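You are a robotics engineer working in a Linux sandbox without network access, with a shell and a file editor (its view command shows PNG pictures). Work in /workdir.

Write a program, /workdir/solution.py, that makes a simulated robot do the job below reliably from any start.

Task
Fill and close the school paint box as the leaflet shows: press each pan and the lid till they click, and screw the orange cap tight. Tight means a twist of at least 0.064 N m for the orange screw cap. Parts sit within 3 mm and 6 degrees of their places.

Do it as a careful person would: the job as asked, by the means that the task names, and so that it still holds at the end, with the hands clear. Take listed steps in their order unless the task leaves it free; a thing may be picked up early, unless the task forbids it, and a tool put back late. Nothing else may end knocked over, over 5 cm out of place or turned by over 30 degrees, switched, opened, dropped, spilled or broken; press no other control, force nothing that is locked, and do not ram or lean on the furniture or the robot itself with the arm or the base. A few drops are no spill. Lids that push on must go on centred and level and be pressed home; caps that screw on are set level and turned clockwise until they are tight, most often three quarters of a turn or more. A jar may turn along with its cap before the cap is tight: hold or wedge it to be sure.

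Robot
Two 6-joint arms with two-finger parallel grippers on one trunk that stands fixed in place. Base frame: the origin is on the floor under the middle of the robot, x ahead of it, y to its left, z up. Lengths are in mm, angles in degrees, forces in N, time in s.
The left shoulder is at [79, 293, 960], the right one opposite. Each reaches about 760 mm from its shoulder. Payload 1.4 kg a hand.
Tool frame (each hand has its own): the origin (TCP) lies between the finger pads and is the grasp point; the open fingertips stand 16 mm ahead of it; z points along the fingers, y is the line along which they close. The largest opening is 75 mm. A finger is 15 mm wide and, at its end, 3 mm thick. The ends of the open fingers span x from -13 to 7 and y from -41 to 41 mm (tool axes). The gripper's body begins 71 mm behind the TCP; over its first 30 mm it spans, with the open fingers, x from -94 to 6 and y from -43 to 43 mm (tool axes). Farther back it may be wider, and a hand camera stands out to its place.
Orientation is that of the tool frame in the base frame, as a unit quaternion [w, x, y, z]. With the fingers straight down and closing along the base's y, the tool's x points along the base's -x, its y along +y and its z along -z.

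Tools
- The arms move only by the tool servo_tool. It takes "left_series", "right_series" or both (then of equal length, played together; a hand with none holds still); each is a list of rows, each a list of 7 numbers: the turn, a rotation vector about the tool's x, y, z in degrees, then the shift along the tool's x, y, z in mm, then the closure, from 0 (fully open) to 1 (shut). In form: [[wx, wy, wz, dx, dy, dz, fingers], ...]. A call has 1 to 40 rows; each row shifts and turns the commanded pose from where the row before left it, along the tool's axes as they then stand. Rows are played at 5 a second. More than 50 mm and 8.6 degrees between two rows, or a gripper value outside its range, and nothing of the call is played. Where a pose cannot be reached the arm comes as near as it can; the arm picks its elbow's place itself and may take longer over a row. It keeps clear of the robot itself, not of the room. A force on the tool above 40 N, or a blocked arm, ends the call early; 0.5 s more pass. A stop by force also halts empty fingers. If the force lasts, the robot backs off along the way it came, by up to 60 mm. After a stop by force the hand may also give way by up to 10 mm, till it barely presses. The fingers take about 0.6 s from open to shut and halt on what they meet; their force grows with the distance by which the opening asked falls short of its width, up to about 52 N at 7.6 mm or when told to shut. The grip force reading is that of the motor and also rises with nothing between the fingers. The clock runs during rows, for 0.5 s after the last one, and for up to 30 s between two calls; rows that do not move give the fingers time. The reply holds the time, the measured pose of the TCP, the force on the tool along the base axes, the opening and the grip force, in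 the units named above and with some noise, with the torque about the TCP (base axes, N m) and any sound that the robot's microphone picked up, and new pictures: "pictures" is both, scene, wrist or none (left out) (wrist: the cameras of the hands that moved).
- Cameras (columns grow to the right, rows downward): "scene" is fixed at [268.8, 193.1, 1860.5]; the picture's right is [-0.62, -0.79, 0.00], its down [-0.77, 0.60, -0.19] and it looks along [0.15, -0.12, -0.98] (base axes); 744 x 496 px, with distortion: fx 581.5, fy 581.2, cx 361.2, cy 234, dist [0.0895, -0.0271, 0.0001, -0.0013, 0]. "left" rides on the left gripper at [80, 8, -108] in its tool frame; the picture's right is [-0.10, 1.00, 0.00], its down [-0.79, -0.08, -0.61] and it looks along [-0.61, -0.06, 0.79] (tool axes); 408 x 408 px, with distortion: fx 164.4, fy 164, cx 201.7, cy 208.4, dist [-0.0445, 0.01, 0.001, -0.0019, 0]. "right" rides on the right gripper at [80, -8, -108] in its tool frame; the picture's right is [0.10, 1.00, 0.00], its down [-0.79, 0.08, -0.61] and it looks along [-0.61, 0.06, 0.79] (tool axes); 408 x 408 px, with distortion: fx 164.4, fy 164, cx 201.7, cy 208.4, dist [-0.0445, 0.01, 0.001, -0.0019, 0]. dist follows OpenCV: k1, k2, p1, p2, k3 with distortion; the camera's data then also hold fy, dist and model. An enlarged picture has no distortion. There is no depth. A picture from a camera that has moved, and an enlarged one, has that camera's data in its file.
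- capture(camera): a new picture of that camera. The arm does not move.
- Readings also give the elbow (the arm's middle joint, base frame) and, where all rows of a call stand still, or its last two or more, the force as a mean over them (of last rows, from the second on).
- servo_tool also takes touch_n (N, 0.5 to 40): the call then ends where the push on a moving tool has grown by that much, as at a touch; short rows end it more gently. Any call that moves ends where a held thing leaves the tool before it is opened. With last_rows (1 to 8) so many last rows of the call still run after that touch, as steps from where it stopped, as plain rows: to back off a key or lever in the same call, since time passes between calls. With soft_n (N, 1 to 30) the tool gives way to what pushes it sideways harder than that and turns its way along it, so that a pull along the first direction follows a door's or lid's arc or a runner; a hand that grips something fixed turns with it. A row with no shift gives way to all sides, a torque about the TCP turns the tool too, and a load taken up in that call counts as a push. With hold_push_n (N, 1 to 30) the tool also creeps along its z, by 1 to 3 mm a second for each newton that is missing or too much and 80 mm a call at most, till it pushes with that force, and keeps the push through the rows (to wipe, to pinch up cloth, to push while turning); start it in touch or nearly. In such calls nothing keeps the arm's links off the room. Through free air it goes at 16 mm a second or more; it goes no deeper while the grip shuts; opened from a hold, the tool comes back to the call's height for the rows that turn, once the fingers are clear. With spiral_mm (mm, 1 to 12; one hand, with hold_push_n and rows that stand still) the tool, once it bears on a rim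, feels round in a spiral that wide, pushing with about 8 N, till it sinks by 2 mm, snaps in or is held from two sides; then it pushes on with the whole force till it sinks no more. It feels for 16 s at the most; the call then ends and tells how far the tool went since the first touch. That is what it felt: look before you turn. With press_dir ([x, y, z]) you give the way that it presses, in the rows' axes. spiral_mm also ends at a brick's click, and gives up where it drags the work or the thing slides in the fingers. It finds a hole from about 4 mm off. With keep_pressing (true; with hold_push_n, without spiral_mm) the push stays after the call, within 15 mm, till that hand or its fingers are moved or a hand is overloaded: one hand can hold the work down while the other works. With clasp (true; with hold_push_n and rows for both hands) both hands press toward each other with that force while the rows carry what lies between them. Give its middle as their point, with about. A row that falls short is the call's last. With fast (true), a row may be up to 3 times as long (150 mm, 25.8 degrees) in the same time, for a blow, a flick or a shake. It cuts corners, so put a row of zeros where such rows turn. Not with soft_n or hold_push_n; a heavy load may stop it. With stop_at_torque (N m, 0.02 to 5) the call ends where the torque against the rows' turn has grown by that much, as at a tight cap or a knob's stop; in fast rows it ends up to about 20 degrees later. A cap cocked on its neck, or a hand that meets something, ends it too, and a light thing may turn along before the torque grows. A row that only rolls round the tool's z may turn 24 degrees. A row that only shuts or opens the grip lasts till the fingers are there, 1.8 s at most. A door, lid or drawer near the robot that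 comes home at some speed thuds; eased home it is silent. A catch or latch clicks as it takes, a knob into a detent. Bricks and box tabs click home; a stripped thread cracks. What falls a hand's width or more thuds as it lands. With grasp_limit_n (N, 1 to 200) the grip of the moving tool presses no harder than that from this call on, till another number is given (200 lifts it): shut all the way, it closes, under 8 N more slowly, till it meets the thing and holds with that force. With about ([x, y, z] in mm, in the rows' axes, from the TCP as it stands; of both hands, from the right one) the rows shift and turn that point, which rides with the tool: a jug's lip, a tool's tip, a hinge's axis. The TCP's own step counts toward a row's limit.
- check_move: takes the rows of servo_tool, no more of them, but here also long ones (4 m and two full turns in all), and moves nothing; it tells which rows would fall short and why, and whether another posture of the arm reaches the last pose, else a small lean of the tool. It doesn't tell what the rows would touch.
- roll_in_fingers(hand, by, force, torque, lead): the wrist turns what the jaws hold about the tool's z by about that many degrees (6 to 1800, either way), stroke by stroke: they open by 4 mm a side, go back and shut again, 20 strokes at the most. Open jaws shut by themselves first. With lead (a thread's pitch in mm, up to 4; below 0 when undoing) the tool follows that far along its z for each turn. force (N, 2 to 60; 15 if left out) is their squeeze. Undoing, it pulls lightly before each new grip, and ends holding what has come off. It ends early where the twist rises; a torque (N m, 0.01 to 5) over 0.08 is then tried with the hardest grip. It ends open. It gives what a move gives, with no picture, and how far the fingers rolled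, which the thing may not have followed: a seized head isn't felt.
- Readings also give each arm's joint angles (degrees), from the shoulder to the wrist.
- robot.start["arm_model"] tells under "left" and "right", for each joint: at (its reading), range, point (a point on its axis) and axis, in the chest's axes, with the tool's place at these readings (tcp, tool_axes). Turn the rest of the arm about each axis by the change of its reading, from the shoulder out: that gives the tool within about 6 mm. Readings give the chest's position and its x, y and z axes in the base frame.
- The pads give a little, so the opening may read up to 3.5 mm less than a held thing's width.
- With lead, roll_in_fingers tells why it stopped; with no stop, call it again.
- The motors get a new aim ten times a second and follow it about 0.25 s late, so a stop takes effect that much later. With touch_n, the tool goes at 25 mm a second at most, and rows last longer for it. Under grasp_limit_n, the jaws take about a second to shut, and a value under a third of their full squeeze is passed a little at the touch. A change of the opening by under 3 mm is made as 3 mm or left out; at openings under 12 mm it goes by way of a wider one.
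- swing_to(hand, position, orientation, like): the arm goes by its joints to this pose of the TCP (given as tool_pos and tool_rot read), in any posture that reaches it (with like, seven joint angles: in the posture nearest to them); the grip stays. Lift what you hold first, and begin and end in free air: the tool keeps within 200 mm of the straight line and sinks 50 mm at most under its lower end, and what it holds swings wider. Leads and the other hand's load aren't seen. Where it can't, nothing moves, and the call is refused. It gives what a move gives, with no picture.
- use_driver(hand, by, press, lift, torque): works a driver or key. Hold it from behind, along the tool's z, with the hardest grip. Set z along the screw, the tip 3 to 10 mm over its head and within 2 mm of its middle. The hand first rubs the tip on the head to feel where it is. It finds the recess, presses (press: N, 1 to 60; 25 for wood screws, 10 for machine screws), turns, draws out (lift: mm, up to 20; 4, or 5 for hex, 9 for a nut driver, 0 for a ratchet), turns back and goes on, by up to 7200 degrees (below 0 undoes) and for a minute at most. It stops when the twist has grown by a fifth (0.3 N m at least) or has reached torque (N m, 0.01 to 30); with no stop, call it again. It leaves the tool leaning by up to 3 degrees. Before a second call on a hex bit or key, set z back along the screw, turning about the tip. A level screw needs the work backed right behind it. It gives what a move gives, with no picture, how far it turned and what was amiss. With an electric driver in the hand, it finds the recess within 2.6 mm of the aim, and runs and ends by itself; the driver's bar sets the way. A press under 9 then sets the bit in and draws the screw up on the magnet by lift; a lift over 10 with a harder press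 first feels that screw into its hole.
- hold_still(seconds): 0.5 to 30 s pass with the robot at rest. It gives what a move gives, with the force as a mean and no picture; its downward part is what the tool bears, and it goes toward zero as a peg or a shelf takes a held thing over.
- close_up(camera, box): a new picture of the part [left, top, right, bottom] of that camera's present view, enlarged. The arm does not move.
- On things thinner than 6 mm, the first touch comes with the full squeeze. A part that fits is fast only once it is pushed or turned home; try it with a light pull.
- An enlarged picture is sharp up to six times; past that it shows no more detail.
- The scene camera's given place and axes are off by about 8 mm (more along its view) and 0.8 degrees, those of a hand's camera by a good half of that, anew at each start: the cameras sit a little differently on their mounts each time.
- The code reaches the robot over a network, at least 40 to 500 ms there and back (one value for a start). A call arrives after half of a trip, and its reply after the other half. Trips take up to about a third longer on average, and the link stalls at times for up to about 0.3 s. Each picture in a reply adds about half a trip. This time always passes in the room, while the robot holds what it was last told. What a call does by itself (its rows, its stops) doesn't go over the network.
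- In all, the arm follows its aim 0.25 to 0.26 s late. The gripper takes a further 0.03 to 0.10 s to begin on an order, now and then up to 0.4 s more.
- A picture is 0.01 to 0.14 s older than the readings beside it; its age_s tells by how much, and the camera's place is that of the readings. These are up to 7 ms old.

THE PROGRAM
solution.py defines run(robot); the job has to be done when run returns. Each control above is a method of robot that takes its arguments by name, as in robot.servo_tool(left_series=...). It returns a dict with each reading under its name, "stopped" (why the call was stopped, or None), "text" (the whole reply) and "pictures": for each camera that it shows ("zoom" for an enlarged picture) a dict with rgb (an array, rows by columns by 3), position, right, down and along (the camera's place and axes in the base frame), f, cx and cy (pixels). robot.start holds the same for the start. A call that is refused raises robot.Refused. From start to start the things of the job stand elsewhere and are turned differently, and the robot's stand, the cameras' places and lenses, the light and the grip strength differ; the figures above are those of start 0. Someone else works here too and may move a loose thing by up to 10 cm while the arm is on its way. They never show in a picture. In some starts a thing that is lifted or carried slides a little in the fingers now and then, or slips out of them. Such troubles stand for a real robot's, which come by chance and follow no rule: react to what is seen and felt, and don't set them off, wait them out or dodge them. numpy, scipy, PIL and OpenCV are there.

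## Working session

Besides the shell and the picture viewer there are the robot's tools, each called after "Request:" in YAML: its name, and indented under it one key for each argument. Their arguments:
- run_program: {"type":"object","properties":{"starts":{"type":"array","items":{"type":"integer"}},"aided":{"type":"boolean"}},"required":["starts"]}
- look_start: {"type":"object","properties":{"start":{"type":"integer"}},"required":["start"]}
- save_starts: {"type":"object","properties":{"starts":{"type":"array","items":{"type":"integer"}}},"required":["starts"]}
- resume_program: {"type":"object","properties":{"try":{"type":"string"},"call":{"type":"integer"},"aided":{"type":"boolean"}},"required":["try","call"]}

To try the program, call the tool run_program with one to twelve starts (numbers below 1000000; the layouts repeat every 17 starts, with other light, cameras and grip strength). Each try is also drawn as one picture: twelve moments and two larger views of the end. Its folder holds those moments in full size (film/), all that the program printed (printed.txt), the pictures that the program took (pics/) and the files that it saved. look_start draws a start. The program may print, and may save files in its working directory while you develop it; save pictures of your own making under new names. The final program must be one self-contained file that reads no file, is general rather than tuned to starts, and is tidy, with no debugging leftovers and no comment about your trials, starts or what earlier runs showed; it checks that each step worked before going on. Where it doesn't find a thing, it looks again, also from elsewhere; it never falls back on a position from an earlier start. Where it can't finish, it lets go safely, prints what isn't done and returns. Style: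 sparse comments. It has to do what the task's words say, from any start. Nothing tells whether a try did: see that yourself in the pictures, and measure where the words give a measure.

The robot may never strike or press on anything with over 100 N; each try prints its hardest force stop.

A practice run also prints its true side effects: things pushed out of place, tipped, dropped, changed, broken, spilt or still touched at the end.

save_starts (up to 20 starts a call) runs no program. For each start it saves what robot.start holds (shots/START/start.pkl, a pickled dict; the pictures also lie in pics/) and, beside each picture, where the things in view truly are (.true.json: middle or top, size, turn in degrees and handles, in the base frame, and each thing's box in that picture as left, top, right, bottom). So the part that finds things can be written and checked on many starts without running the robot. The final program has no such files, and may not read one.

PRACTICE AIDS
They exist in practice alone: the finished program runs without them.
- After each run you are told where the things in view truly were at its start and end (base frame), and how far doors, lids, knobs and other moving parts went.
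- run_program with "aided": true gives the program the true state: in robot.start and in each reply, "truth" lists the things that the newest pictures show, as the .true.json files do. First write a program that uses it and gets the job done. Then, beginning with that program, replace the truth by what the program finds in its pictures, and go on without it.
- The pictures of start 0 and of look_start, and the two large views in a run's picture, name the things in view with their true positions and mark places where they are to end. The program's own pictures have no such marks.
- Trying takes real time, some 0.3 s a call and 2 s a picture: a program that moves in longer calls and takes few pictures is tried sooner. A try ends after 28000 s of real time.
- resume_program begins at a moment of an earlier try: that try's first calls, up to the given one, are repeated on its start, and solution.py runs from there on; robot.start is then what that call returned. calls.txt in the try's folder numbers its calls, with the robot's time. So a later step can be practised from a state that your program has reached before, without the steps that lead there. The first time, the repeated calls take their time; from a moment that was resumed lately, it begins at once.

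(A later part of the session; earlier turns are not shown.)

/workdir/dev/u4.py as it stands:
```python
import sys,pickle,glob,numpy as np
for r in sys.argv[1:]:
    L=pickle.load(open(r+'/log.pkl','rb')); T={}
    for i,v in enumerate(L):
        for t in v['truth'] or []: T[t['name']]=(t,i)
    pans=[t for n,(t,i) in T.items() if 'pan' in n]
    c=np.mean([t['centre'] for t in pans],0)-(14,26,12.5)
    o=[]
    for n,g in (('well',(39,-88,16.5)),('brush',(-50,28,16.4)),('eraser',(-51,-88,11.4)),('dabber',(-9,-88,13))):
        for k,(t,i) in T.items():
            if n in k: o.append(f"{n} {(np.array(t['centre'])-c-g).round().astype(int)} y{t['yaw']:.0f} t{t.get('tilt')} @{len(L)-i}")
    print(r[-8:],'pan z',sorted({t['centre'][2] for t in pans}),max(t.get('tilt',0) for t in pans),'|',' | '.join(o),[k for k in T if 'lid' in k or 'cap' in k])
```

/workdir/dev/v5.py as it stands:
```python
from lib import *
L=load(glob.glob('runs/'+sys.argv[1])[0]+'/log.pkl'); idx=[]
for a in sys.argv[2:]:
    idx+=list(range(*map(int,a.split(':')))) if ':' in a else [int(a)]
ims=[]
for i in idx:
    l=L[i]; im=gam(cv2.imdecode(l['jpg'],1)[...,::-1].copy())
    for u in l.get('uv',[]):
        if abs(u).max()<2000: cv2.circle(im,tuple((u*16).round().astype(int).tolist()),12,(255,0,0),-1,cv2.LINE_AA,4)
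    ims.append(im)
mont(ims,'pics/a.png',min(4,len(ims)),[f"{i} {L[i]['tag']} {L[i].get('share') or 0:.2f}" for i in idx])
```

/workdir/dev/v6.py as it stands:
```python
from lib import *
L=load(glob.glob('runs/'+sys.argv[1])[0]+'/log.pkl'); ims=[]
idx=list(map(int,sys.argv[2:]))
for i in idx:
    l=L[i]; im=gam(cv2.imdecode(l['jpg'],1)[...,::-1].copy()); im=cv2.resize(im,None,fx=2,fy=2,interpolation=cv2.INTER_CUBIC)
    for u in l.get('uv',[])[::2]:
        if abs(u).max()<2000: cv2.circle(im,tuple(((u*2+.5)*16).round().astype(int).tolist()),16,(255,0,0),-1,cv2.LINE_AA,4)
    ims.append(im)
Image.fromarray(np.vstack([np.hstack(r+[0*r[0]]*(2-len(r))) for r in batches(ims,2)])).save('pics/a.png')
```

Request:
run_program:
  starts: [186,187,188,190,191,192,193,194,195,196,197,200]
  aided: true

```text
start 186: the program ran to its end; ended at 1702 s after 1340 calls; force stops 0; side effects: none; picture: runs/038_start186/film.png
truly, at the start (base frame, mm): paint brush middle [401.0, 370.0, 764.0], turned -90.0 degrees; yellow dabber middle [304.0, 462.0, 756.0], turned 26.0 degrees; green eraser middle [350.0, 523.0, 754.0], turned 110.0 degrees; square water well middle [361.0, 328.0, 764.0], turned 13.0 degrees; white paint pan middle [423.0, -240.0, 759.0], turned -155.0 degrees; yellow paint pan middle [578.0, -270.0, 759.0], turned 11.0 degrees; orange paint pan middle [465.0, -89.0, 759.0], turned -38.0 degrees; red paint pan middle [338.0, -86.0, 759.0], turned -59.0 degrees; pink paint pan middle [477.0, -237.0, 759.0], turned -26.0 degrees; purple paint pan middle [401.0, -100.0, 759.0], turned 129.0 degrees; blue paint pan middle [294.0, -299.0, 747.0], turned 43.0 degrees; teal paint pan middle [530.0, -298.0, 759.0], turned 86.0 degrees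; green paint pan middle [577.0, -331.0, 757.0], turned 158.0 degrees; brown paint pan middle [515.0, -108.0, 759.0], turned -145.0 degrees; grey paint pan middle [381.0, -318.0, 759.0], turned -69.0 degrees; black paint pan middle [323.0, -246.0, 759.0], turned -31.0 degrees
truly, at the end (base frame, mm): paint brush middle [424.0, 118.0, 768.0], turned -90.0 degrees; yellow dabber middle [468.0, 1.0, 765.0], turned -90.0 degrees; green eraser middle [424.0, 3.0, 763.0], turned -90.0 degrees; square water well middle [515.0, 2.0, 768.0], turned 88.0 degrees; white paint pan middle [519.0, 186.0, 764.0], turned 90.0 degrees; yellow paint pan middle [519.0, 158.0, 764.0], turned -90.0 degrees; orange paint pan middle [518.0, 130.0, 764.0], turned -90.0 degrees; red paint pan middle [518.0, 102.0, 764.0], turned -90.0 degrees; pink paint pan middle [518.0, 74.0, 764.0], turned -90.0 degrees; purple paint pan middle [518.0, 46.0, 764.0], turned 90.0 degrees; blue paint pan middle [463.0, 186.0, 764.0], turned 90.0 degrees; teal paint pan middle [463.0, 158.0, 764.0], turned 90.0 degrees; green paint pan middle [462.0, 130.0, 764.0], turned -90.0 degrees; brown paint pan middle [462.0, 102.0, 764.0], turned -91.0 degrees; grey paint pan middle [462.0, 74.0, 764.0], turned 90.0 degrees; black paint pan middle [462.0, 46.0, 764.0], turned 90.0 degrees
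[574]  poke purple pan
[1533]  inserted dabber False [-97.6 158.8  -3.5   0.3   0.1  45.9]
done 18 cpu 69 clicks 13 mem [209, 204]

start 187: the program ran to its end; ended at 2156 s after 1433 calls; force stops 0; side effects: none; picture: runs/038_start187/film.png
truly, at the start (base frame, mm): paint brush middle [500.0, 370.0, 764.0], turned -90.0 degrees; yellow dabber middle [498.0, 531.0, 753.0], turned 6.0 degrees; green eraser middle [430.0, 461.0, 759.0], turned 41.0 degrees; square water well middle [433.0, 316.0, 764.0], turned 68.0 degrees; white paint pan middle [392.0, -104.0, 747.0], turned 85.0 degrees; yellow paint pan middle [427.0, -224.0, 759.0], turned -144.0 degrees; orange paint pan middle [610.0, -287.0, 759.0], turned 130.0 degrees; red paint pan middle [669.0, -146.0, 759.0], turned -32.0 degrees; pink paint pan middle [513.0, -235.0, 759.0], turned -23.0 degrees; purple paint pan middle [559.0, -308.0, 759.0], turned 111.0 degrees; blue paint pan middle [392.0, -311.0, 747.0], turned -42.0 degrees; teal paint pan middle [678.0, -258.0, 759.0], turned 148.0 degrees; green paint pan middle [524.0, -110.0, 759.0], turned 35.0 degrees; brown paint pan middle [608.0, -107.0, 759.0], turned 25.0 degrees; grey paint pan middle [393.0, -156.0, 751.0], turned 162.0 degrees; black paint pan middle [575.0, -202.0, 759.0], turned 94.0 degrees
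truly, at the end (base frame, mm): paint brush middle [523.0, 119.0, 768.0], turned -90.0 degrees; yellow dabber middle [567.0, 4.0, 765.0], turned 91.0 degrees; green eraser middle [525.0, 3.0, 763.0], turned 90.0 degrees; square water well middle [616.0, 3.0, 768.0], turned -2.0 degrees; white paint pan middle [619.0, 187.0, 764.0], turned 90.0 degrees; yellow paint pan middle [619.0, 159.0, 764.0], turned -90.0 degrees; orange paint pan middle [619.0, 131.0, 764.0], turned 90.0 degrees; red paint pan middle [619.0, 103.0, 764.0], turned -90.0 degrees; pink paint pan middle [619.0, 75.0, 764.0], turned -90.0 degrees; purple paint pan middle [619.0, 47.0, 764.0], turned 90.0 degrees; blue paint pan middle [563.0, 187.0, 764.0], turned -90.0 degrees; teal paint pan middle [563.0, 159.0, 764.0], turned -90.0 degrees; green paint pan middle [563.0, 131.0, 764.0], turned 90.0 degrees; brown paint pan middle [563.0, 103.0, 764.0], turned 90.0 degrees; grey paint pan middle [563.0, 75.0, 764.0], turned -90.0 degrees; black paint pan middle [563.0, 47.0, 764.0], turned 90.0 degrees
[864]   !! left ['follow', 'let_go', 'release'] ['heard: pop', 'stops so far: 5']
[869]  poke blue pan
done 18 cpu 79 clicks 13 mem [217, 214]

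start 188: the program ran to its end; ended at 1645 s after 1276 calls; force stops 0; side effects: none; picture: runs/038_start188/film.png
truly, at the start (base frame, mm): paint brush middle [450.0, 420.0, 764.0], turned -90.0 degrees; yellow dabber middle [399.0, 570.0, 755.0], turned -172.0 degrees; green eraser middle [375.0, 137.0, 759.0], turned -165.0 degrees; square water well middle [390.0, 407.0, 764.0], turned -165.0 degrees; white paint pan middle [491.0, -272.0, 759.0], turned 150.0 degrees; yellow paint pan middle [435.0, -44.0, 759.0], turned 104.0 degrees; orange paint pan middle [595.0, -109.0, 759.0], turned -90.0 degrees; red paint pan middle [581.0, -269.0, 759.0], turned -2.0 degrees; pink paint pan middle [627.0, -270.0, 759.0], turned -171.0 degrees; purple paint pan middle [347.0, -155.0, 747.0], turned -12.0 degrees; blue paint pan middle [443.0, -126.0, 759.0], turned -170.0 degrees; teal paint pan middle [497.0, -68.0, 759.0], turned -66.0 degrees; green paint pan middle [347.0, -257.0, 751.0], turned 151.0 degrees; brown paint pan middle [550.0, -57.0, 759.0], turned 127.0 degrees; grey paint pan middle [540.0, -178.0, 759.0], turned 114.0 degrees; black paint pan middle [341.0, -81.0, 747.0], turned -149.0 degrees
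truly, at the end (base frame, mm): paint brush middle [472.0, 167.0, 768.0], turned -90.0 degrees; yellow dabber middle [516.0, 52.0, 765.0], turned 90.0 degrees; green eraser middle [476.0, 52.0, 763.0], turned 90.0 degrees; square water well middle [565.0, 52.0, 768.0], turned 178.0 degrees; white paint pan middle [568.0, 236.0, 764.0], turned 91.0 degrees; yellow paint pan middle [568.0, 208.0, 764.0], turned 90.0 degrees; orange paint pan middle [568.0, 180.0, 764.0], turned 90.0 degrees; red paint pan middle [568.0, 152.0, 764.0], turned -90.0 degrees; pink paint pan middle [568.0, 124.0, 764.0], turned 90.0 degrees; purple paint pan middle [568.0, 96.0, 764.0], turned 90.0 degrees; blue paint pan middle [512.0, 236.0, 764.0], turned -90.0 degrees; teal paint pan middle [512.0, 208.0, 764.0], turned -90.0 degrees; green paint pan middle [512.0, 180.0, 764.0], turned 90.0 degrees; brown paint pan middle [512.0, 152.0, 764.0], turned 90.0 degrees; grey paint pan middle [512.0, 124.0, 764.0], turned 90.0 degrees; black paint pan middle [512.0, 96.0, 764.0], turned 90.0 degrees
[321]  poke white pan
[957]  poke brown pan
done 18 cpu 64 clicks 13 mem [207, 198]

start 190: the program ran to its end; ended at 608 s after 292 calls; force stops 0; side effects: none; picture: runs/038_start190/film.png
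truly, at the start (base frame, mm): paint brush middle [501.0, 270.0, 764.0], turned -90.0 degrees; yellow dabber middle [402.0, 292.0, 754.0], turned 103.0 degrees; green eraser middle [483.0, 423.0, 754.0], turned 96.0 degrees; square water well middle [696.0, 47.0, 764.0], turned -44.0 degrees; white paint pan middle [582.0, -188.0, 759.0], turned -104.0 degrees; yellow paint pan middle [559.0, -279.0, 759.0], turned -170.0 degrees; orange paint pan middle [643.0, -386.0, 759.0], turned -88.0 degrees; red paint pan middle [429.0, -197.0, 759.0], turned 27.0 degrees; pink paint pan middle [399.0, -323.0, 747.0], turned -151.0 degrees; purple paint pan middle [630.0, -214.0, 759.0], turned -34.0 degrees; blue paint pan middle [630.0, -285.0, 759.0], turned 158.0 degrees; teal paint pan middle [681.0, -312.0, 759.0], turned -117.0 degrees; green paint pan middle [476.0, -227.0, 759.0], turned -96.0 degrees; brown paint pan middle [519.0, -266.0, 759.0], turned 7.0 degrees; grey paint pan middle [423.0, -376.0, 759.0], turned -166.0 degrees; black paint pan middle [525.0, -189.0, 759.0], turned -91.0 degrees
truly, at the end (base frame, mm): paint brush middle [501.0, 270.0, 764.0], turned -90.0 degrees; yellow dabber middle [402.0, 292.0, 754.0], turned 103.0 degrees; green eraser middle [483.0, 423.0, 754.0], turned 96.0 degrees; square water well middle [696.0, 47.0, 764.0], turned -44.0 degrees; white paint pan middle [582.0, -188.0, 759.0], turned -104.0 degrees; yellow paint pan middle [559.0, -279.0, 759.0], turned -170.0 degrees; orange paint pan middle [643.0, -386.0, 759.0], turned -88.0 degrees; red paint pan middle [429.0, -197.0, 759.0], turned 27.0 degrees; pink paint pan middle [399.0, -323.0, 747.0], turned -151.0 degrees; purple paint pan middle [630.0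, -214.0, 759.0], turned -34.0 degrees; blue paint pan middle [630.0, -285.0, 759.0], turned 158.0 degrees; teal paint pan middle [681.0, -312.0, 759.0], turned -117.0 degrees; green paint pan middle [476.0, -227.0, 759.0], turned -96.0 degrees; brown paint pan middle [519.0, -266.0, 759.0], turned 7.0 degrees; grey paint pan middle [423.0, -376.0, 759.0], turned -166.0 degrees; black paint pan middle [525.0, -189.0, 759.0], turned -91.0 degrees
Stopped: not found: well. Not done: white pan, yellow pan, orange pan, red pan, pink pan, purple pan, blue pan, teal pan, green pan, brown pan, grey pan, black pan, water well, cap, brush, eraser, dabber, lid

done 0 cpu 65 clicks 0 mem [184, 176]

start 191: the program ran to its end; ended at 1605 s after 1189 calls; force stops 0; side effects: none; picture: runs/038_start191/film.png
truly, at the start (base frame, mm): paint brush middle [401.0, 270.0, 764.0], turned -90.0 degrees; yellow dabber middle [397.0, 429.0, 753.0], turned 159.0 degrees; green eraser middle [463.0, 205.0, 759.0], turned 124.0 degrees; square water well middle [259.0, 213.0, 752.0], turned 169.0 degrees; white paint pan middle [331.0, -279.0, 759.0], turned -14.0 degrees; yellow paint pan middle [377.0, -282.0, 759.0], turned 40.0 degrees; orange paint pan middle [487.0, -336.0, 759.0], turned 138.0 degrees; red paint pan middle [511.0, -268.0, 759.0], turned 135.0 degrees; pink paint pan middle [288.0, -410.0, 747.0], turned 122.0 degrees; purple paint pan middle [366.0, -189.0, 759.0], turned -70.0 degrees; blue paint pan middle [489.0, -203.0, 759.0], turned 13.0 degrees; teal paint pan middle [468.0, -423.0, 759.0], turned 149.0 degrees; green paint pan middle [312.0, -363.0, 756.0], turned 101.0 degrees; brown paint pan middle [561.0, -424.0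, 759.0], turned 75.0 degrees; grey paint pan middle [421.0, -202.0, 759.0], turned 12.0 degrees; black paint pan middle [303.0, -192.0, 747.0], turned 162.0 degrees
truly, at the end (base frame, mm): paint brush middle [423.0, 18.0, 768.0], turned -90.0 degrees; yellow dabber middle [467.0, -97.0, 765.0], turned 91.0 degrees; green eraser middle [425.0, -97.0, 763.0], turned 90.0 degrees; square water well middle [515.0, -98.0, 768.0], turned -2.0 degrees; white paint pan middle [519.0, 86.0, 764.0], turned 90.0 degrees; yellow paint pan middle [519.0, 58.0, 764.0], turned 90.0 degrees; orange paint pan middle [518.0, 30.0, 764.0], turned 90.0 degrees; red paint pan middle [518.0, 2.0, 764.0], turned 90.0 degrees; pink paint pan middle [518.0, -26.0, 764.0], turned 90.0 degrees; purple paint pan middle [518.0, -54.0, 764.0], turned -90.0 degrees; blue paint pan middle [463.0, 86.0, 764.0], turned 90.0 degrees; teal paint pan middle [463.0, 58.0, 764.0], turned -90.0 degrees; green paint pan middle [462.0, 30.0, 764.0], turned 90.0 degrees; brown paint pan middle [462.0, 2.0, 764.0], turned 89.0 degrees; grey paint pan middle [462.0, -26.0, 764.0], turned 89.0 degrees; black paint pan middle [462.0, -54.0, 764.0], turned -91.0 degrees

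done 18 cpu 61 clicks 13 mem [207, 196]

start 192: the program ran to its end; ended at 1408 s after 1141 calls; force stops 0; side effects: none; picture: runs/038_start192/film.png
truly, at the start (base frame, mm): paint brush middle [351.0, 370.0, 764.0], turned -90.0 degrees; yellow dabber middle [294.0, 227.0, 761.0], turned -33.0 degrees; green eraser middle [307.0, 153.0, 759.0], turned 25.0 degrees; square water well middle [251.0, 290.0, 758.0], turned -1.0 degrees; white paint pan middle [238.0, -143.0, 747.0], turned -42.0 degrees; yellow paint pan middle [363.0, -236.0, 759.0], turned 21.0 degrees; orange paint pan middle [497.0, -99.0, 759.0], turned 52.0 degrees; red paint pan middle [410.0, -95.0, 759.0], turned -90.0 degrees; pink paint pan middle [434.0, -223.0, 759.0], turned 150.0 degrees; purple paint pan middle [500.0, -163.0, 759.0], turned -28.0 degrees; blue paint pan middle [237.0, -200.0, 747.0], turned 154.0 degrees; teal paint pan middle [341.0, -323.0, 759.0], turned -96.0 degrees; green paint pan middle [284.0, -184.0, 759.0], turned -88.0 degrees; brown paint pan middle [241.0, -255.0, 747.0], turned 65.0 degrees; grey paint pan middle [306.0, -251.0, 759.0], turned -147.0 degrees; black paint pan middle [402.0, -290.0, 759.0], turned -115.0 degrees
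truly, at the end (base frame, mm): paint brush middle [373.0, 117.0, 768.0], turned -90.0 degrees; yellow dabber middle [419.0, 1.0, 765.0], turned -90.0 degrees; green eraser middle [375.0, 2.0, 763.0], turned -90.0 degrees; square water well middle [465.0, 2.0, 768.0], turned -2.0 degrees; white paint pan middle [469.0, 186.0, 764.0], turned -90.0 degrees; yellow paint pan middle [469.0, 158.0, 764.0], turned -90.0 degrees; orange paint pan middle [469.0, 130.0, 764.0], turned 89.0 degrees; red paint pan middle [469.0, 102.0, 764.0], turned -90.0 degrees; pink paint pan middle [469.0, 74.0, 764.0], turned -90.0 degrees; purple paint pan middle [469.0, 46.0, 764.0], turned 90.0 degrees; blue paint pan middle [413.0, 186.0, 764.0], turned -90.0 degrees; teal paint pan middle [413.0, 158.0, 764.0], turned -90.0 degrees; green paint pan middle [413.0, 130.0, 764.0], turned -90.0 degrees; brown paint pan middle [413.0, 102.0, 764.0], turned 90.0 degrees; grey paint pan middle [413.0, 74.0, 764.0], turned -90.0 degrees; black paint pan middle [413.0, 46.0, 764.0], turned -90.0 degrees

done 18 cpu 63 clicks 13 mem [208, 199]

start 193: the program ran to its end; ended at 2138 s after 1551 calls; force stops 0; side effects: none; picture: runs/038_start193/film.png
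truly, at the start (base frame, mm): paint brush middle [501.0, 370.0, 764.0], turned -90.0 degrees; yellow dabber middle [426.0, 514.0, 758.0], turned -58.0 degrees; green eraser middle [460.0, 225.0, 759.0], turned -103.0 degrees; square water well middle [461.0, 372.0, 764.0], turned -107.0 degrees; white paint pan middle [525.0, -292.0, 759.0], turned 57.0 degrees; yellow paint pan middle [466.0, -299.0, 759.0], turned 92.0 degrees; orange paint pan middle [649.0, -241.0, 759.0], turned 117.0 degrees; red paint pan middle [586.0, -86.0, 759.0], turned 155.0 degrees; pink paint pan middle [523.0, -150.0, 759.0], turned -6.0 degrees; purple paint pan middle [572.0, -218.0, 759.0], turned 55.0 degrees; blue paint pan middle [579.0, -138.0, 759.0], turned -99.0 degrees; teal paint pan middle [422.0, -235.0, 759.0], turned -62.0 degrees; green paint pan middle [482.0, -96.0, 759.0], turned 47.0 degrees; brown paint pan middle [662.0, -102.0, 759.0], turned -69.0 degrees; grey paint pan middle [650.0, -166.0, 759.0], turned 69.0 degrees; black paint pan middle [424.0, -157.0, 759.0], turned -116.0 degrees
truly, at the end (base frame, mm): paint brush middle [524.0, 117.0, 768.0], turned -90.0 degrees; yellow dabber middle [567.0, 2.0, 765.0], turned -89.0 degrees; green eraser middle [525.0, 1.0, 763.0], turned -90.0 degrees; square water well middle [616.0, 2.0, 768.0], turned 178.0 degrees; white paint pan middle [619.0, 186.0, 764.0], turned 90.0 degrees; yellow paint pan middle [619.0, 158.0, 764.0], turned 90.0 degrees; orange paint pan middle [619.0, 130.0, 764.0], turned 90.0 degrees; red paint pan middle [619.0, 102.0, 764.0], turned 90.0 degrees; pink paint pan middle [619.0, 74.0, 764.0], turned -90.0 degrees; purple paint pan middle [619.0, 46.0, 764.0], turned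 90.0 degrees; blue paint pan middle [563.0, 186.0, 764.0], turned 90.0 degrees; teal paint pan middle [563.0, 158.0, 764.0], turned 90.0 degrees; green paint pan middle [563.0, 130.0, 764.0], turned 89.0 degrees; brown paint pan middle [563.0, 102.0, 764.0], turned -90.0 degrees; grey paint pan middle [563.0, 74.0, 764.0], turned 90.0 degrees; black paint pan middle [563.0, 46.0, 764.0], turned -90.0 degrees
[523]  poke orange pan
[525]   !! left ['follow', 'travel', 'poke'] ['stops so far: 2', 'stopped in row 4 (left hand): the held thing
[1055]   !! left ['follow', 'let_go', 'release'] ['heard: pop', 'stops so far: 4']
[1060]  poke green pan
[1343]  inserted water well False [-153.9  371.5   -4.    -0.4    1.2   73. ]
done 18 cpu 68 clicks 13 mem [210, 204]

start 194: the program ran to its end; ended at 1702 s after 1387 calls; force stops 0; side effects: none; picture: runs/038_start194/film.png
truly, at the start (base frame, mm): paint brush middle [450.0, 370.0, 764.0], turned -90.0 degrees; yellow dabber middle [532.0, 274.0, 761.0], turned -117.0 degrees; green eraser middle [391.0, 500.0, 759.0], turned -128.0 degrees; square water well middle [350.0, 266.0, 758.0], turned -166.0 degrees; white paint pan middle [397.0, -348.0, 751.0], turned 41.0 degrees; yellow paint pan middle [462.0, -272.0, 759.0], turned 178.0 degrees; orange paint pan middle [388.0, -120.0, 759.0], turned 100.0 degrees; red paint pan middle [546.0, -108.0, 759.0], turned 151.0 degrees; pink paint pan middle [483.0, -214.0, 759.0], turned -147.0 degrees; purple paint pan middle [594.0, -209.0, 759.0], turned -84.0 degrees; blue paint pan middle [466.0, -125.0, 759.0], turned -108.0 degrees; teal paint pan middle [564.0, -255.0, 759.0], turned -122.0 degrees; green paint pan middle [542.0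, -200.0, 759.0], turned 62.0 degrees; brown paint pan middle [510.0, -308.0, 759.0], turned 109.0 degrees; grey paint pan middle [374.0, -210.0, 759.0], turned 47.0 degrees; black paint pan middle [340.0, -264.0, 747.0], turned 33.0 degrees
truly, at the end (base frame, mm): paint brush middle [474.0, 117.0, 768.0], turned -90.0 degrees; yellow dabber middle [518.0, 3.0, 765.0], turned -91.0 degrees; green eraser middle [475.0, 1.0, 763.0], turned -90.0 degrees; square water well middle [565.0, 2.0, 768.0], turned 90.0 degrees; white paint pan middle [569.0, 186.0, 764.0], turned -90.0 degrees; yellow paint pan middle [569.0, 158.0, 764.0], turned -90.0 degrees; orange paint pan middle [569.0, 130.0, 764.0], turned 90.0 degrees; red paint pan middle [568.0, 102.0, 764.0], turned 90.0 degrees; pink paint pan middle [568.0, 74.0, 764.0], turned -90.0 degrees; purple paint pan middle [568.0, 46.0, 764.0], turned -90.0 degrees; blue paint pan middle [513.0, 186.0, 764.0], turned 90.0 degrees; teal paint pan middle [513.0, 158.0, 764.0], turned 90.0 degrees; green paint pan middle [513.0, 130.0, 764.0], turned 90.0 degrees; brown paint pan middle [512.0, 102.0, 764.0], turned -90.0 degrees; grey paint pan middle [512.0, 74.0, 764.0], turned 90.0 degrees; black paint pan middle [512.0, 46.0, 764.0], turned 90.0 degrees
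[572]  poke red pan
done 18 cpu 72 clicks 13 mem [206, 200]

start 195: the program ran to its end; ended at 2299 s after 1386 calls; force stops 0; side effects: none; picture: runs/038_start195/film.png
truly, at the start (base frame, mm): paint brush middle [451.0, 320.0, 764.0], turned -90.0 degrees; yellow dabber middle [404.0, 464.0, 758.0], turned 65.0 degrees; green eraser middle [377.0, 237.0, 759.0], turned 113.0 degrees; square water well middle [407.0, 88.0, 764.0], turned -151.0 degrees; white paint pan middle [536.0, -346.0, 759.0], turned -45.0 degrees; yellow paint pan middle [355.0, -261.0, 747.0], turned 165.0 degrees; orange paint pan middle [598.0, -243.0, 759.0], turned -90.0 degrees; red paint pan middle [510.0, -145.0, 759.0], turned -90.0 degrees; pink paint pan middle [623.0, -335.0, 759.0], turned -7.0 degrees; purple paint pan middle [528.0, -220.0, 759.0], turned 85.0 degrees; blue paint pan middle [432.0, -246.0, 759.0], turned 150.0 degrees; teal paint pan middle [557.0, -266.0, 759.0], turned -180.0 degrees; green paint pan middle [343.0, -201.0, 747.0], turned 95.0 degrees; brown paint pan middle [608.0, -179.0, 759.0], turned 31.0 degrees; grey paint pan middle [351.0, -346.0, 747.0], turned -21.0 degrees; black paint pan middle [410.0, -162.0, 759.0], turned 128.0 degrees
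truly, at the end (base frame, mm): paint brush middle [473.0, 68.0, 768.0], turned -90.0 degrees; yellow dabber middle [517.0, -47.0, 765.0], turned -90.0 degrees; green eraser middle [475.0, -48.0, 763.0], turned 90.0 degrees; square water well middle [565.0, -47.0, 768.0], turned 179.0 degrees; white paint pan middle [568.0, 137.0, 764.0], turned -90.0 degrees; yellow paint pan middle [568.0, 109.0, 764.0], turned 90.0 degrees; orange paint pan middle [568.0, 81.0, 764.0], turned 90.0 degrees; red paint pan middle [568.0, 53.0, 764.0], turned 90.0 degrees; pink paint pan middle [568.0, 25.0, 764.0], turned 90.0 degrees; purple paint pan middle [568.0, -3.0, 764.0], turned 90.0 degrees; blue paint pan middle [512.0, 137.0, 764.0], turned 90.0 degrees; teal paint pan middle [512.0, 109.0, 764.0], turned 90.0 degrees; green paint pan middle [512.0, 81.0, 764.0], turned 90.0 degrees; brown paint pan middle [512.0, 53.0, 763.0], turned 90.0 degrees; grey paint pan middle [512.0, 25.0, 764.0], turned 89.0 degrees; black paint pan middle [512.0, -3.0, 764.0], turned -90.0 degrees
[1314]   !! right ['follow', 'let_go', 'release'] ['heard: pop']
[1501] SETBACK water well the part may not be in its place transfer advance persist
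[2090] SETBACK dabber the part may not be in its place transfer advance persist
done 18 cpu 71 clicks 13 mem [212, 202]

start 196: the program ran to its end; ended at 1550 s after 1212 calls; force stops 0; side effects: none; picture: runs/038_start196/film.png
truly, at the start (base frame, mm): paint brush middle [451.0, 270.0, 764.0], turned -90.0 degrees; yellow dabber middle [384.0, 391.0, 761.0], turned -119.0 degrees; green eraser middle [580.0, 157.0, 759.0], turned 76.0 degrees; square water well middle [381.0, 289.0, 764.0], turned 21.0 degrees; white paint pan middle [518.0, -421.0, 759.0], turned 11.0 degrees; yellow paint pan middle [352.0, -188.0, 747.0], turned -33.0 degrees; orange paint pan middle [607.0, -272.0, 759.0], turned -134.0 degrees; red paint pan middle [351.0, -415.0, 747.0], turned 17.0 degrees; pink paint pan middle [573.0, -350.0, 759.0], turned -114.0 degrees; purple paint pan middle [446.0, -216.0, 759.0], turned 89.0 degrees; blue paint pan middle [437.0, -326.0, 759.0], turned -180.0 degrees; teal paint pan middle [521.0, -370.0, 759.0], turned 6.0 degrees; green paint pan middle [547.0, -254.0, 759.0], turned 17.0 degrees; brown paint pan middle [625.0, -196.0, 759.0], turned -5.0 degrees; grey paint pan middle [498.0, -265.0, 759.0], turned -91.0 degrees; black paint pan middle [338.0, -330.0, 747.0], turned -35.0 degrees
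truly, at the end (base frame, mm): paint brush middle [472.0, 17.0, 768.0], turned -90.0 degrees; yellow dabber middle [517.0, -98.0, 765.0], turned -90.0 degrees; green eraser middle [473.0, -99.0, 763.0], turned 90.0 degrees; square water well middle [564.0, -98.0, 768.0], turned 178.0 degrees; white paint pan middle [568.0, 85.0, 764.0], turned 90.0 degrees; yellow paint pan middle [568.0, 57.0, 764.0], turned -90.0 degrees; orange paint pan middle [568.0, 29.0, 764.0], turned -89.0 degrees; red paint pan middle [567.0, 1.0, 764.0], turned 90.0 degrees; pink paint pan middle [567.0, -27.0, 764.0], turned -90.0 degrees; purple paint pan middle [567.0, -55.0, 764.0], turned -90.0 degrees; blue paint pan middle [512.0, 86.0, 764.0], turned -90.0 degrees; teal paint pan middle [512.0, 58.0, 764.0], turned 90.0 degrees; green paint pan middle [512.0, 30.0, 764.0], turned 90.0 degrees; brown paint pan middle [511.0, 2.0, 764.0], turned -90.0 degrees; grey paint pan middle [511.0, -26.0, 764.0], turned -90.0 degrees; black paint pan middle [511.0, -54.0, 764.0], turned 89.0 degrees
[399]  poke orange pan
[517]   !! right ['grip', 'let_go', 'release'] ["right hand out of reach, approached as far as the arm can: ro
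[677] SETBACK brown pan the part is not where it was take transfer advance
done 18 cpu 70 clicks 13 mem [204, 197]

start 197: the program ran to its end; ended at 2143 s after 1373 calls; force stops 0; side effects: none; picture: runs/038_start197/film.png
truly, at the start (base frame, mm): paint brush middle [451.0, 420.0, 764.0], turned -90.0 degrees; yellow dabber middle [362.0, 543.0, 758.0], turned 168.0 degrees; green eraser middle [365.0, 409.0, 758.0], turned 151.0 degrees; square water well middle [388.0, 119.0, 764.0], turned -129.0 degrees; white paint pan middle [498.0, -270.0, 759.0], turned 94.0 degrees; yellow paint pan middle [559.0, -135.0, 759.0], turned -111.0 degrees; orange paint pan middle [631.0, -55.0, 759.0], turned 60.0 degrees; red paint pan middle [347.0, -156.0, 747.0], turned 95.0 degrees; pink paint pan middle [590.0, -260.0, 759.0], turned 93.0 degrees; purple paint pan middle [602.0, -177.0, 759.0], turned 91.0 degrees; blue paint pan middle [348.0, -35.0, 747.0], turned -131.0 degrees; teal paint pan middle [556.0, -190.0, 759.0], turned 17.0 degrees; green paint pan middle [458.0, -39.0, 759.0], turned -41.0 degrees; brown paint pan middle [528.0, -60.0, 759.0], turned 54.0 degrees; grey paint pan middle [477.0, -196.0, 759.0], turned 57.0 degrees; black paint pan middle [371.0, -218.0, 759.0], turned 151.0 degrees
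truly, at the end (base frame, mm): paint brush middle [474.0, 168.0, 768.0], turned -90.0 degrees; yellow dabber middle [518.0, 52.0, 765.0], turned 90.0 degrees; green eraser middle [477.0, 53.0, 763.0], turned 90.0 degrees; square water well middle [566.0, 52.0, 768.0], turned 88.0 degrees; white paint pan middle [569.0, 236.0, 764.0], turned 90.0 degrees; yellow paint pan middle [569.0, 208.0, 764.0], turned -90.0 degrees; orange paint pan middle [569.0, 180.0, 764.0], turned 90.0 degrees; red paint pan middle [569.0, 152.0, 764.0], turned 90.0 degrees; pink paint pan middle [569.0, 124.0, 764.0], turned 90.0 degrees; purple paint pan middle [569.0, 96.0, 764.0], turned 90.0 degrees; blue paint pan middle [513.0, 236.0, 764.0], turned -91.0 degrees; teal paint pan middle [513.0, 208.0, 764.0], turned 90.0 degrees; green paint pan middle [513.0, 180.0, 764.0], turned -90.0 degrees; brown paint pan middle [513.0, 152.0, 764.0], turned 89.0 degrees; grey paint pan middle [513.0, 124.0, 764.0], turned 90.0 degrees; black paint pan middle [513.0, 96.0, 764.0], turned 90.0 degrees
[499] SETBACK orange pan the part is not where it was take transfer advance
[1351] SETBACK water well the part may not be in its place transfer advance persist
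[1953] SETBACK dabber the part may not be in its place transfer advance persist
done 18 cpu 84 clicks 13 mem [209, 203]

start 200: the program ran to its end; ended at 1565 s after 1259 calls; force stops 0; side effects: none; picture: runs/038_start200/film.png
truly, at the start (base frame, mm): paint brush middle [451.0, 220.0, 764.0], turned -90.0 degrees; yellow dabber middle [372.0, 340.0, 761.0], turned 51.0 degrees; green eraser middle [378.0, 155.0, 759.0], turned 143.0 degrees; square water well middle [641.0, 42.0, 764.0], turned -110.0 degrees; white paint pan middle [384.0, -327.0, 759.0], turned -155.0 degrees; yellow paint pan middle [342.0, -251.0, 747.0], turned -60.0 degrees; orange paint pan middle [598.0, -277.0, 759.0], turned -150.0 degrees; red paint pan middle [501.0, -456.0, 759.0], turned -155.0 degrees; pink paint pan middle [589.0, -486.0, 755.0], turned 12.0 degrees; purple paint pan middle [350.0, -452.0, 747.0], turned -87.0 degrees; blue paint pan middle [545.0, -377.0, 759.0], turned 18.0 degrees; teal paint pan middle [597.0, -342.0, 759.0], turned -130.0 degrees; green paint pan middle [584.0, -433.0, 759.0], turned -55.0 degrees; brown paint pan middle [451.0, -238.0, 759.0], turned -137.0 degrees; grey paint pan middle [379.0, -382.0, 759.0], turned 179.0 degrees; black paint pan middle [484.0, -371.0, 759.0], turned -172.0 degrees
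truly, at the end (base frame, mm): paint brush middle [473.0, -32.0, 768.0], turned -90.0 degrees; yellow dabber middle [516.0, -149.0, 765.0], turned -90.0 degrees; green eraser middle [474.0, -148.0, 763.0], turned 90.0 degrees; square water well middle [565.0, -149.0, 768.0], turned 88.0 degrees; white paint pan middle [568.0, 36.0, 764.0], turned -90.0 degrees; yellow paint pan middle [568.0, 8.0, 764.0], turned -89.0 degrees; orange paint pan middle [568.0, -20.0, 764.0], turned -90.0 degrees; red paint pan middle [568.0, -48.0, 764.0], turned -89.0 degrees; pink paint pan middle [568.0, -76.0, 764.0], turned 91.0 degrees; purple paint pan middle [568.0, -104.0, 764.0], turned -90.0 degrees; blue paint pan middle [512.0, 36.0, 764.0], turned 90.0 degrees; teal paint pan middle [512.0, 8.0, 764.0], turned -90.0 degrees; green paint pan middle [512.0, -20.0, 764.0], turned 90.0 degrees; brown paint pan middle [512.0, -48.0, 764.0], turned -90.0 degrees; grey paint pan middle [512.0, -76.0, 764.0], turned -90.0 degrees; black paint pan middle [512.0, -104.0, 764.0], turned -90.0 degrees
[377]  inserted orange pan False [  32.5 -259.9   -4.3    0.     0.2  -59.5]
[533]  poke red pan
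[1511] SETBACK lid something holds the arm up insert transfer advance
done 18 cpu 72 clicks 13 mem [211, 207]
```

```bash
cd /workdir; python dev/u4.py runs/038* | sed 's/pan z//' | cut -c1-170; grep -v 'box [lr] ' runs/038_start190/trace.txt | cut -c1-150; for r in runs/0{2,3}*start{3,20,37,54,71,173}; do [ -f $r/trace.txt ] && echo $r && grep "identify.*well" $r/trace.txt | head -2; done 2>/dev/null
```

```text
start186  [764.0] 0 | well [0 0 0] y88 t0 @1 | brush [-2  0  0] y-90 t15 @1 | eraser [-1  1  0] y-90 t0 @1 | dabber [1 0 0] y-90 t0 @1 []
start187  [764.0] 0 | well [0 0 0] y-2 t0 @1 | brush [-3 -1  0] y-90 t15 @1 | eraser [-1  0  0] y90 t0 @1 | dabber [0 1 0] y91 t180 @1 []
start188  [764.0] 0 | well [0 0 0] y178 t0 @1 | brush [-4 -1  0] y-90 t15 @1 | eraser [1 0 0] y90 t0 @1 | dabber [-1  0  0] y90 t0 @1 []
start190  [747.0, 759.0] 0 | well [130 431   2] y-44 t0 @1 | brush [ 24 538   2] y-90 t10 @1 | eraser [  7 807  -3] y96 t19 @1 | dabber [-116  676   -4] y103 t29 @1 []
start191  [764.0] 0 | well [0 0 0] y-2 t0 @1 | brush [-3  0  0] y-90 t15 @1 | eraser [0 1 0] y90 t0 @1 | dabber [0 1 0] y91 t0 @1 []
start192  [764.0] 0 | well [-1  0  0] y-2 t0 @1 | brush [-4 -1  0] y-90 t15 @1 | eraser [-1  0  0] y-90 t0 @1 | dabber [ 1 -1  0] y-90 t0 @1 []
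start193  [764.0] 0 | well [0 0 0] y178 t0 @1 | brush [-3 -1  0] y-90 t15 @1 | eraser [-1 -1  0] y-90 t0 @1 | dabber [-1  0  0] y-89 t0 @1 []
start194  [764.0] 0 | well [-2  0  0] y90 t0 @1 | brush [-2 -1  0] y-90 t15 @1 | eraser [ 0 -1  0] y-90 t0 @1 | dabber [0 1 0] y-91 t0 @1 []
start195  [763.0, 764.0] 0 | well [0 0 0] y179 t0 @1 | brush [-3 -1  0] y-90 t15 @1 | eraser [ 0 -1  0] y90 t0 @1 | dabber [0 0 1] y-90 t0 @1 []
start196  [764.0] 0 | well [0 0 0] y178 t0 @1 | brush [-4  0  0] y-90 t45 @1 | eraser [-2  0  0] y90 t0 @1 | dabber [0 0 0] y-90 t0 @1 []
start197  [764.0] 0 | well [0 0 0] y88 t0 @1 | brush [-3  0  0] y-90 t15 @1 | eraser [1 1 0] y90 t0 @1 | dabber [0 0 0] y90 t0 @1 []
start200  [764.0] 0 | well [0 0 0] y89 t0 @1 | brush [-3  0  0] y-90 t15 @1 | eraser [-1  0  0] y90 t0 @1 | dabber [-1  0  0] y-90 t0 @1 []
[65|13]  scan 12 ['pan', 'pan', 'pan', 'pan', 'pan', 'pan', 'pan', 'pan', 'pan', 'pan', 'pan', 'pan', 'well', 'cap', 'brush', 'eraser', 'dabber', 'lid
[158|39]   identify [  71.2 -373.8    5. ] ('pan', 0.98, array([  68.5, -376.1,    8.1]), 0)
[166|41]   identify [-151.2 -365.     5. ] ('pan', 0.98, array([-152.6, -366.8,    8.4]), 0)
[173|43]   identify [-176.2 -315.     5. ] ('pan', 0.95, array([-177.2, -314. ,   -3.6]), 0)
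[180|45]   identify [ 108.8 -295.     5. ] ('pan', 0.89, array([ 106.6, -302.1,    8. ]), 0)
[189|47]   identify [  56.2 -275.     5. ] ('pan', 0.91, array([  54.7, -274. ,    9. ]), 0)
[196|49]   identify [ -16.2 -268.8    5. ] ('pan', 0.98, array([ -16.4, -268.6,    8.7]), 1)
[203|51]   identify [ -56.2 -255.     5. ] ('pan', 0.97, array([ -56.2, -255.8,    7.9]), 1)
[211|53]   identify [ -98.8 -218.8    5. ] ('pan', 0.98, array([ -99.7, -217.5,    8. ]), 1)
[217|55]   identify [  57.5 -201.2    5. ] ('pan', 0.94, array([  55.4, -204.5,    7.7]), 1)
[226|57]   identify [-146.2 -186.2    5. ] ('pan', 0.96, array([-146.1, -187.6,    7.8]), 0)
[233|59]   identify [ -51.2 -176.2    5. ] ('pan', 0.9, array([ -50.2, -179.4,    8.1]), 0)
[240|61]   identify [   6.2 -176.2    5. ] ('pan', 0.87, array([   6.5, -177.8,    8.2]), 0)
[253|63]   identify [146.2  45.    5. ] None
[263|65]   identify [-136.2   55.     5. ] ('cap', 0.94, array([-137.6,   57.7,    5.9]), 1)
[271|67]   identify [-172.5  301.2    5. ] ('dabber', 0.87, array([-173.3,  302.5,    2.9]), 28)
[280|69]   identify [-93.8 433.8   5. ] ('eraser', 0.9, array([-92.2, 433.8,   3.3]), 160)
[280|69]  scan 14 ['well']
[346|91]   identify [148.8  42.5   5. ] None
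[354|93]   identify [146.2  73.8   5. ] None
[369|95]   identify [-160.  -396.2    5. ] None
[384|97]   identify [110.  70.   5.] None
[395|99]   identify [-171.2  338.8    5. ] None
[404|101]   identify [-160.  405.    5.] None
[416|103]   identify [-255. -465.    5.] None
[430|105]   identify [-242.5   46.2    5. ] None
[443|107]   identify [-255.  -341.2    5. ] None
[443|107]  scan 12 ['well']
[507|128]   identify [128.8  48.8   5. ] None
[521|130]   identify [-241.2 -356.2    5. ] None
[532|132]   identify [-250.   282.5    5. ] None
[541|134]   identify [-242.5  308.8    5. ] None
[554|136]   identify [ 105.  -417.5    5. ] None
[565|138]   identify [-240.   -67.5    5. ] None
[580|140]   identify [-243.8  125.     5. ] None
[593|142]   identify [-253.8 -276.2    5. ] None
[602|144]   identify [-237.5 -253.8    5. ] None
runs/025_start37
[228|63]   identify [128.8  47.5   5. ] ('well', 0.68, array([119.7,  57. ,  12.8]), 1)
[722|196]   identify [ 39.2 -88.4   6. ] ('well', 0.79, array([ 39. , -88.2,   5.9]), 178)
runs/027_start54
[250|63]   identify [127.5  46.2   5. ] ('well', 0.68, array([119.1,  57.5,  13.3]), 1)
runs/030_start71
[204|63]   identify [128.8  47.5   5. ] ('well', 0.65, array([119.3,  57. ,  13.5]), 1)
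[1006|300]   identify [119.3  57.    6. ] ('well', 0.63, array([118.2,  56.4,  14.2]), 1)
runs/031_start71
[198|63]   identify [128.8  46.2   5. ] ('well', 0.63, array([121.2,  55.2,  12.5]), 1)
runs/036_start173
[224|63]   identify [130.   46.2   5. ] ('well', 0.65, array([121.9,  55.9,  11.7]), 1)
runs/037_start173
```

```bash
cd /workdir; python dev/v5.py 038_start190 62 63 90 91 96 97 127 128; cp pics/a.png pics/b.png;  python dev/v6.py 036_start173 62 63
```

```text
(no output)
```

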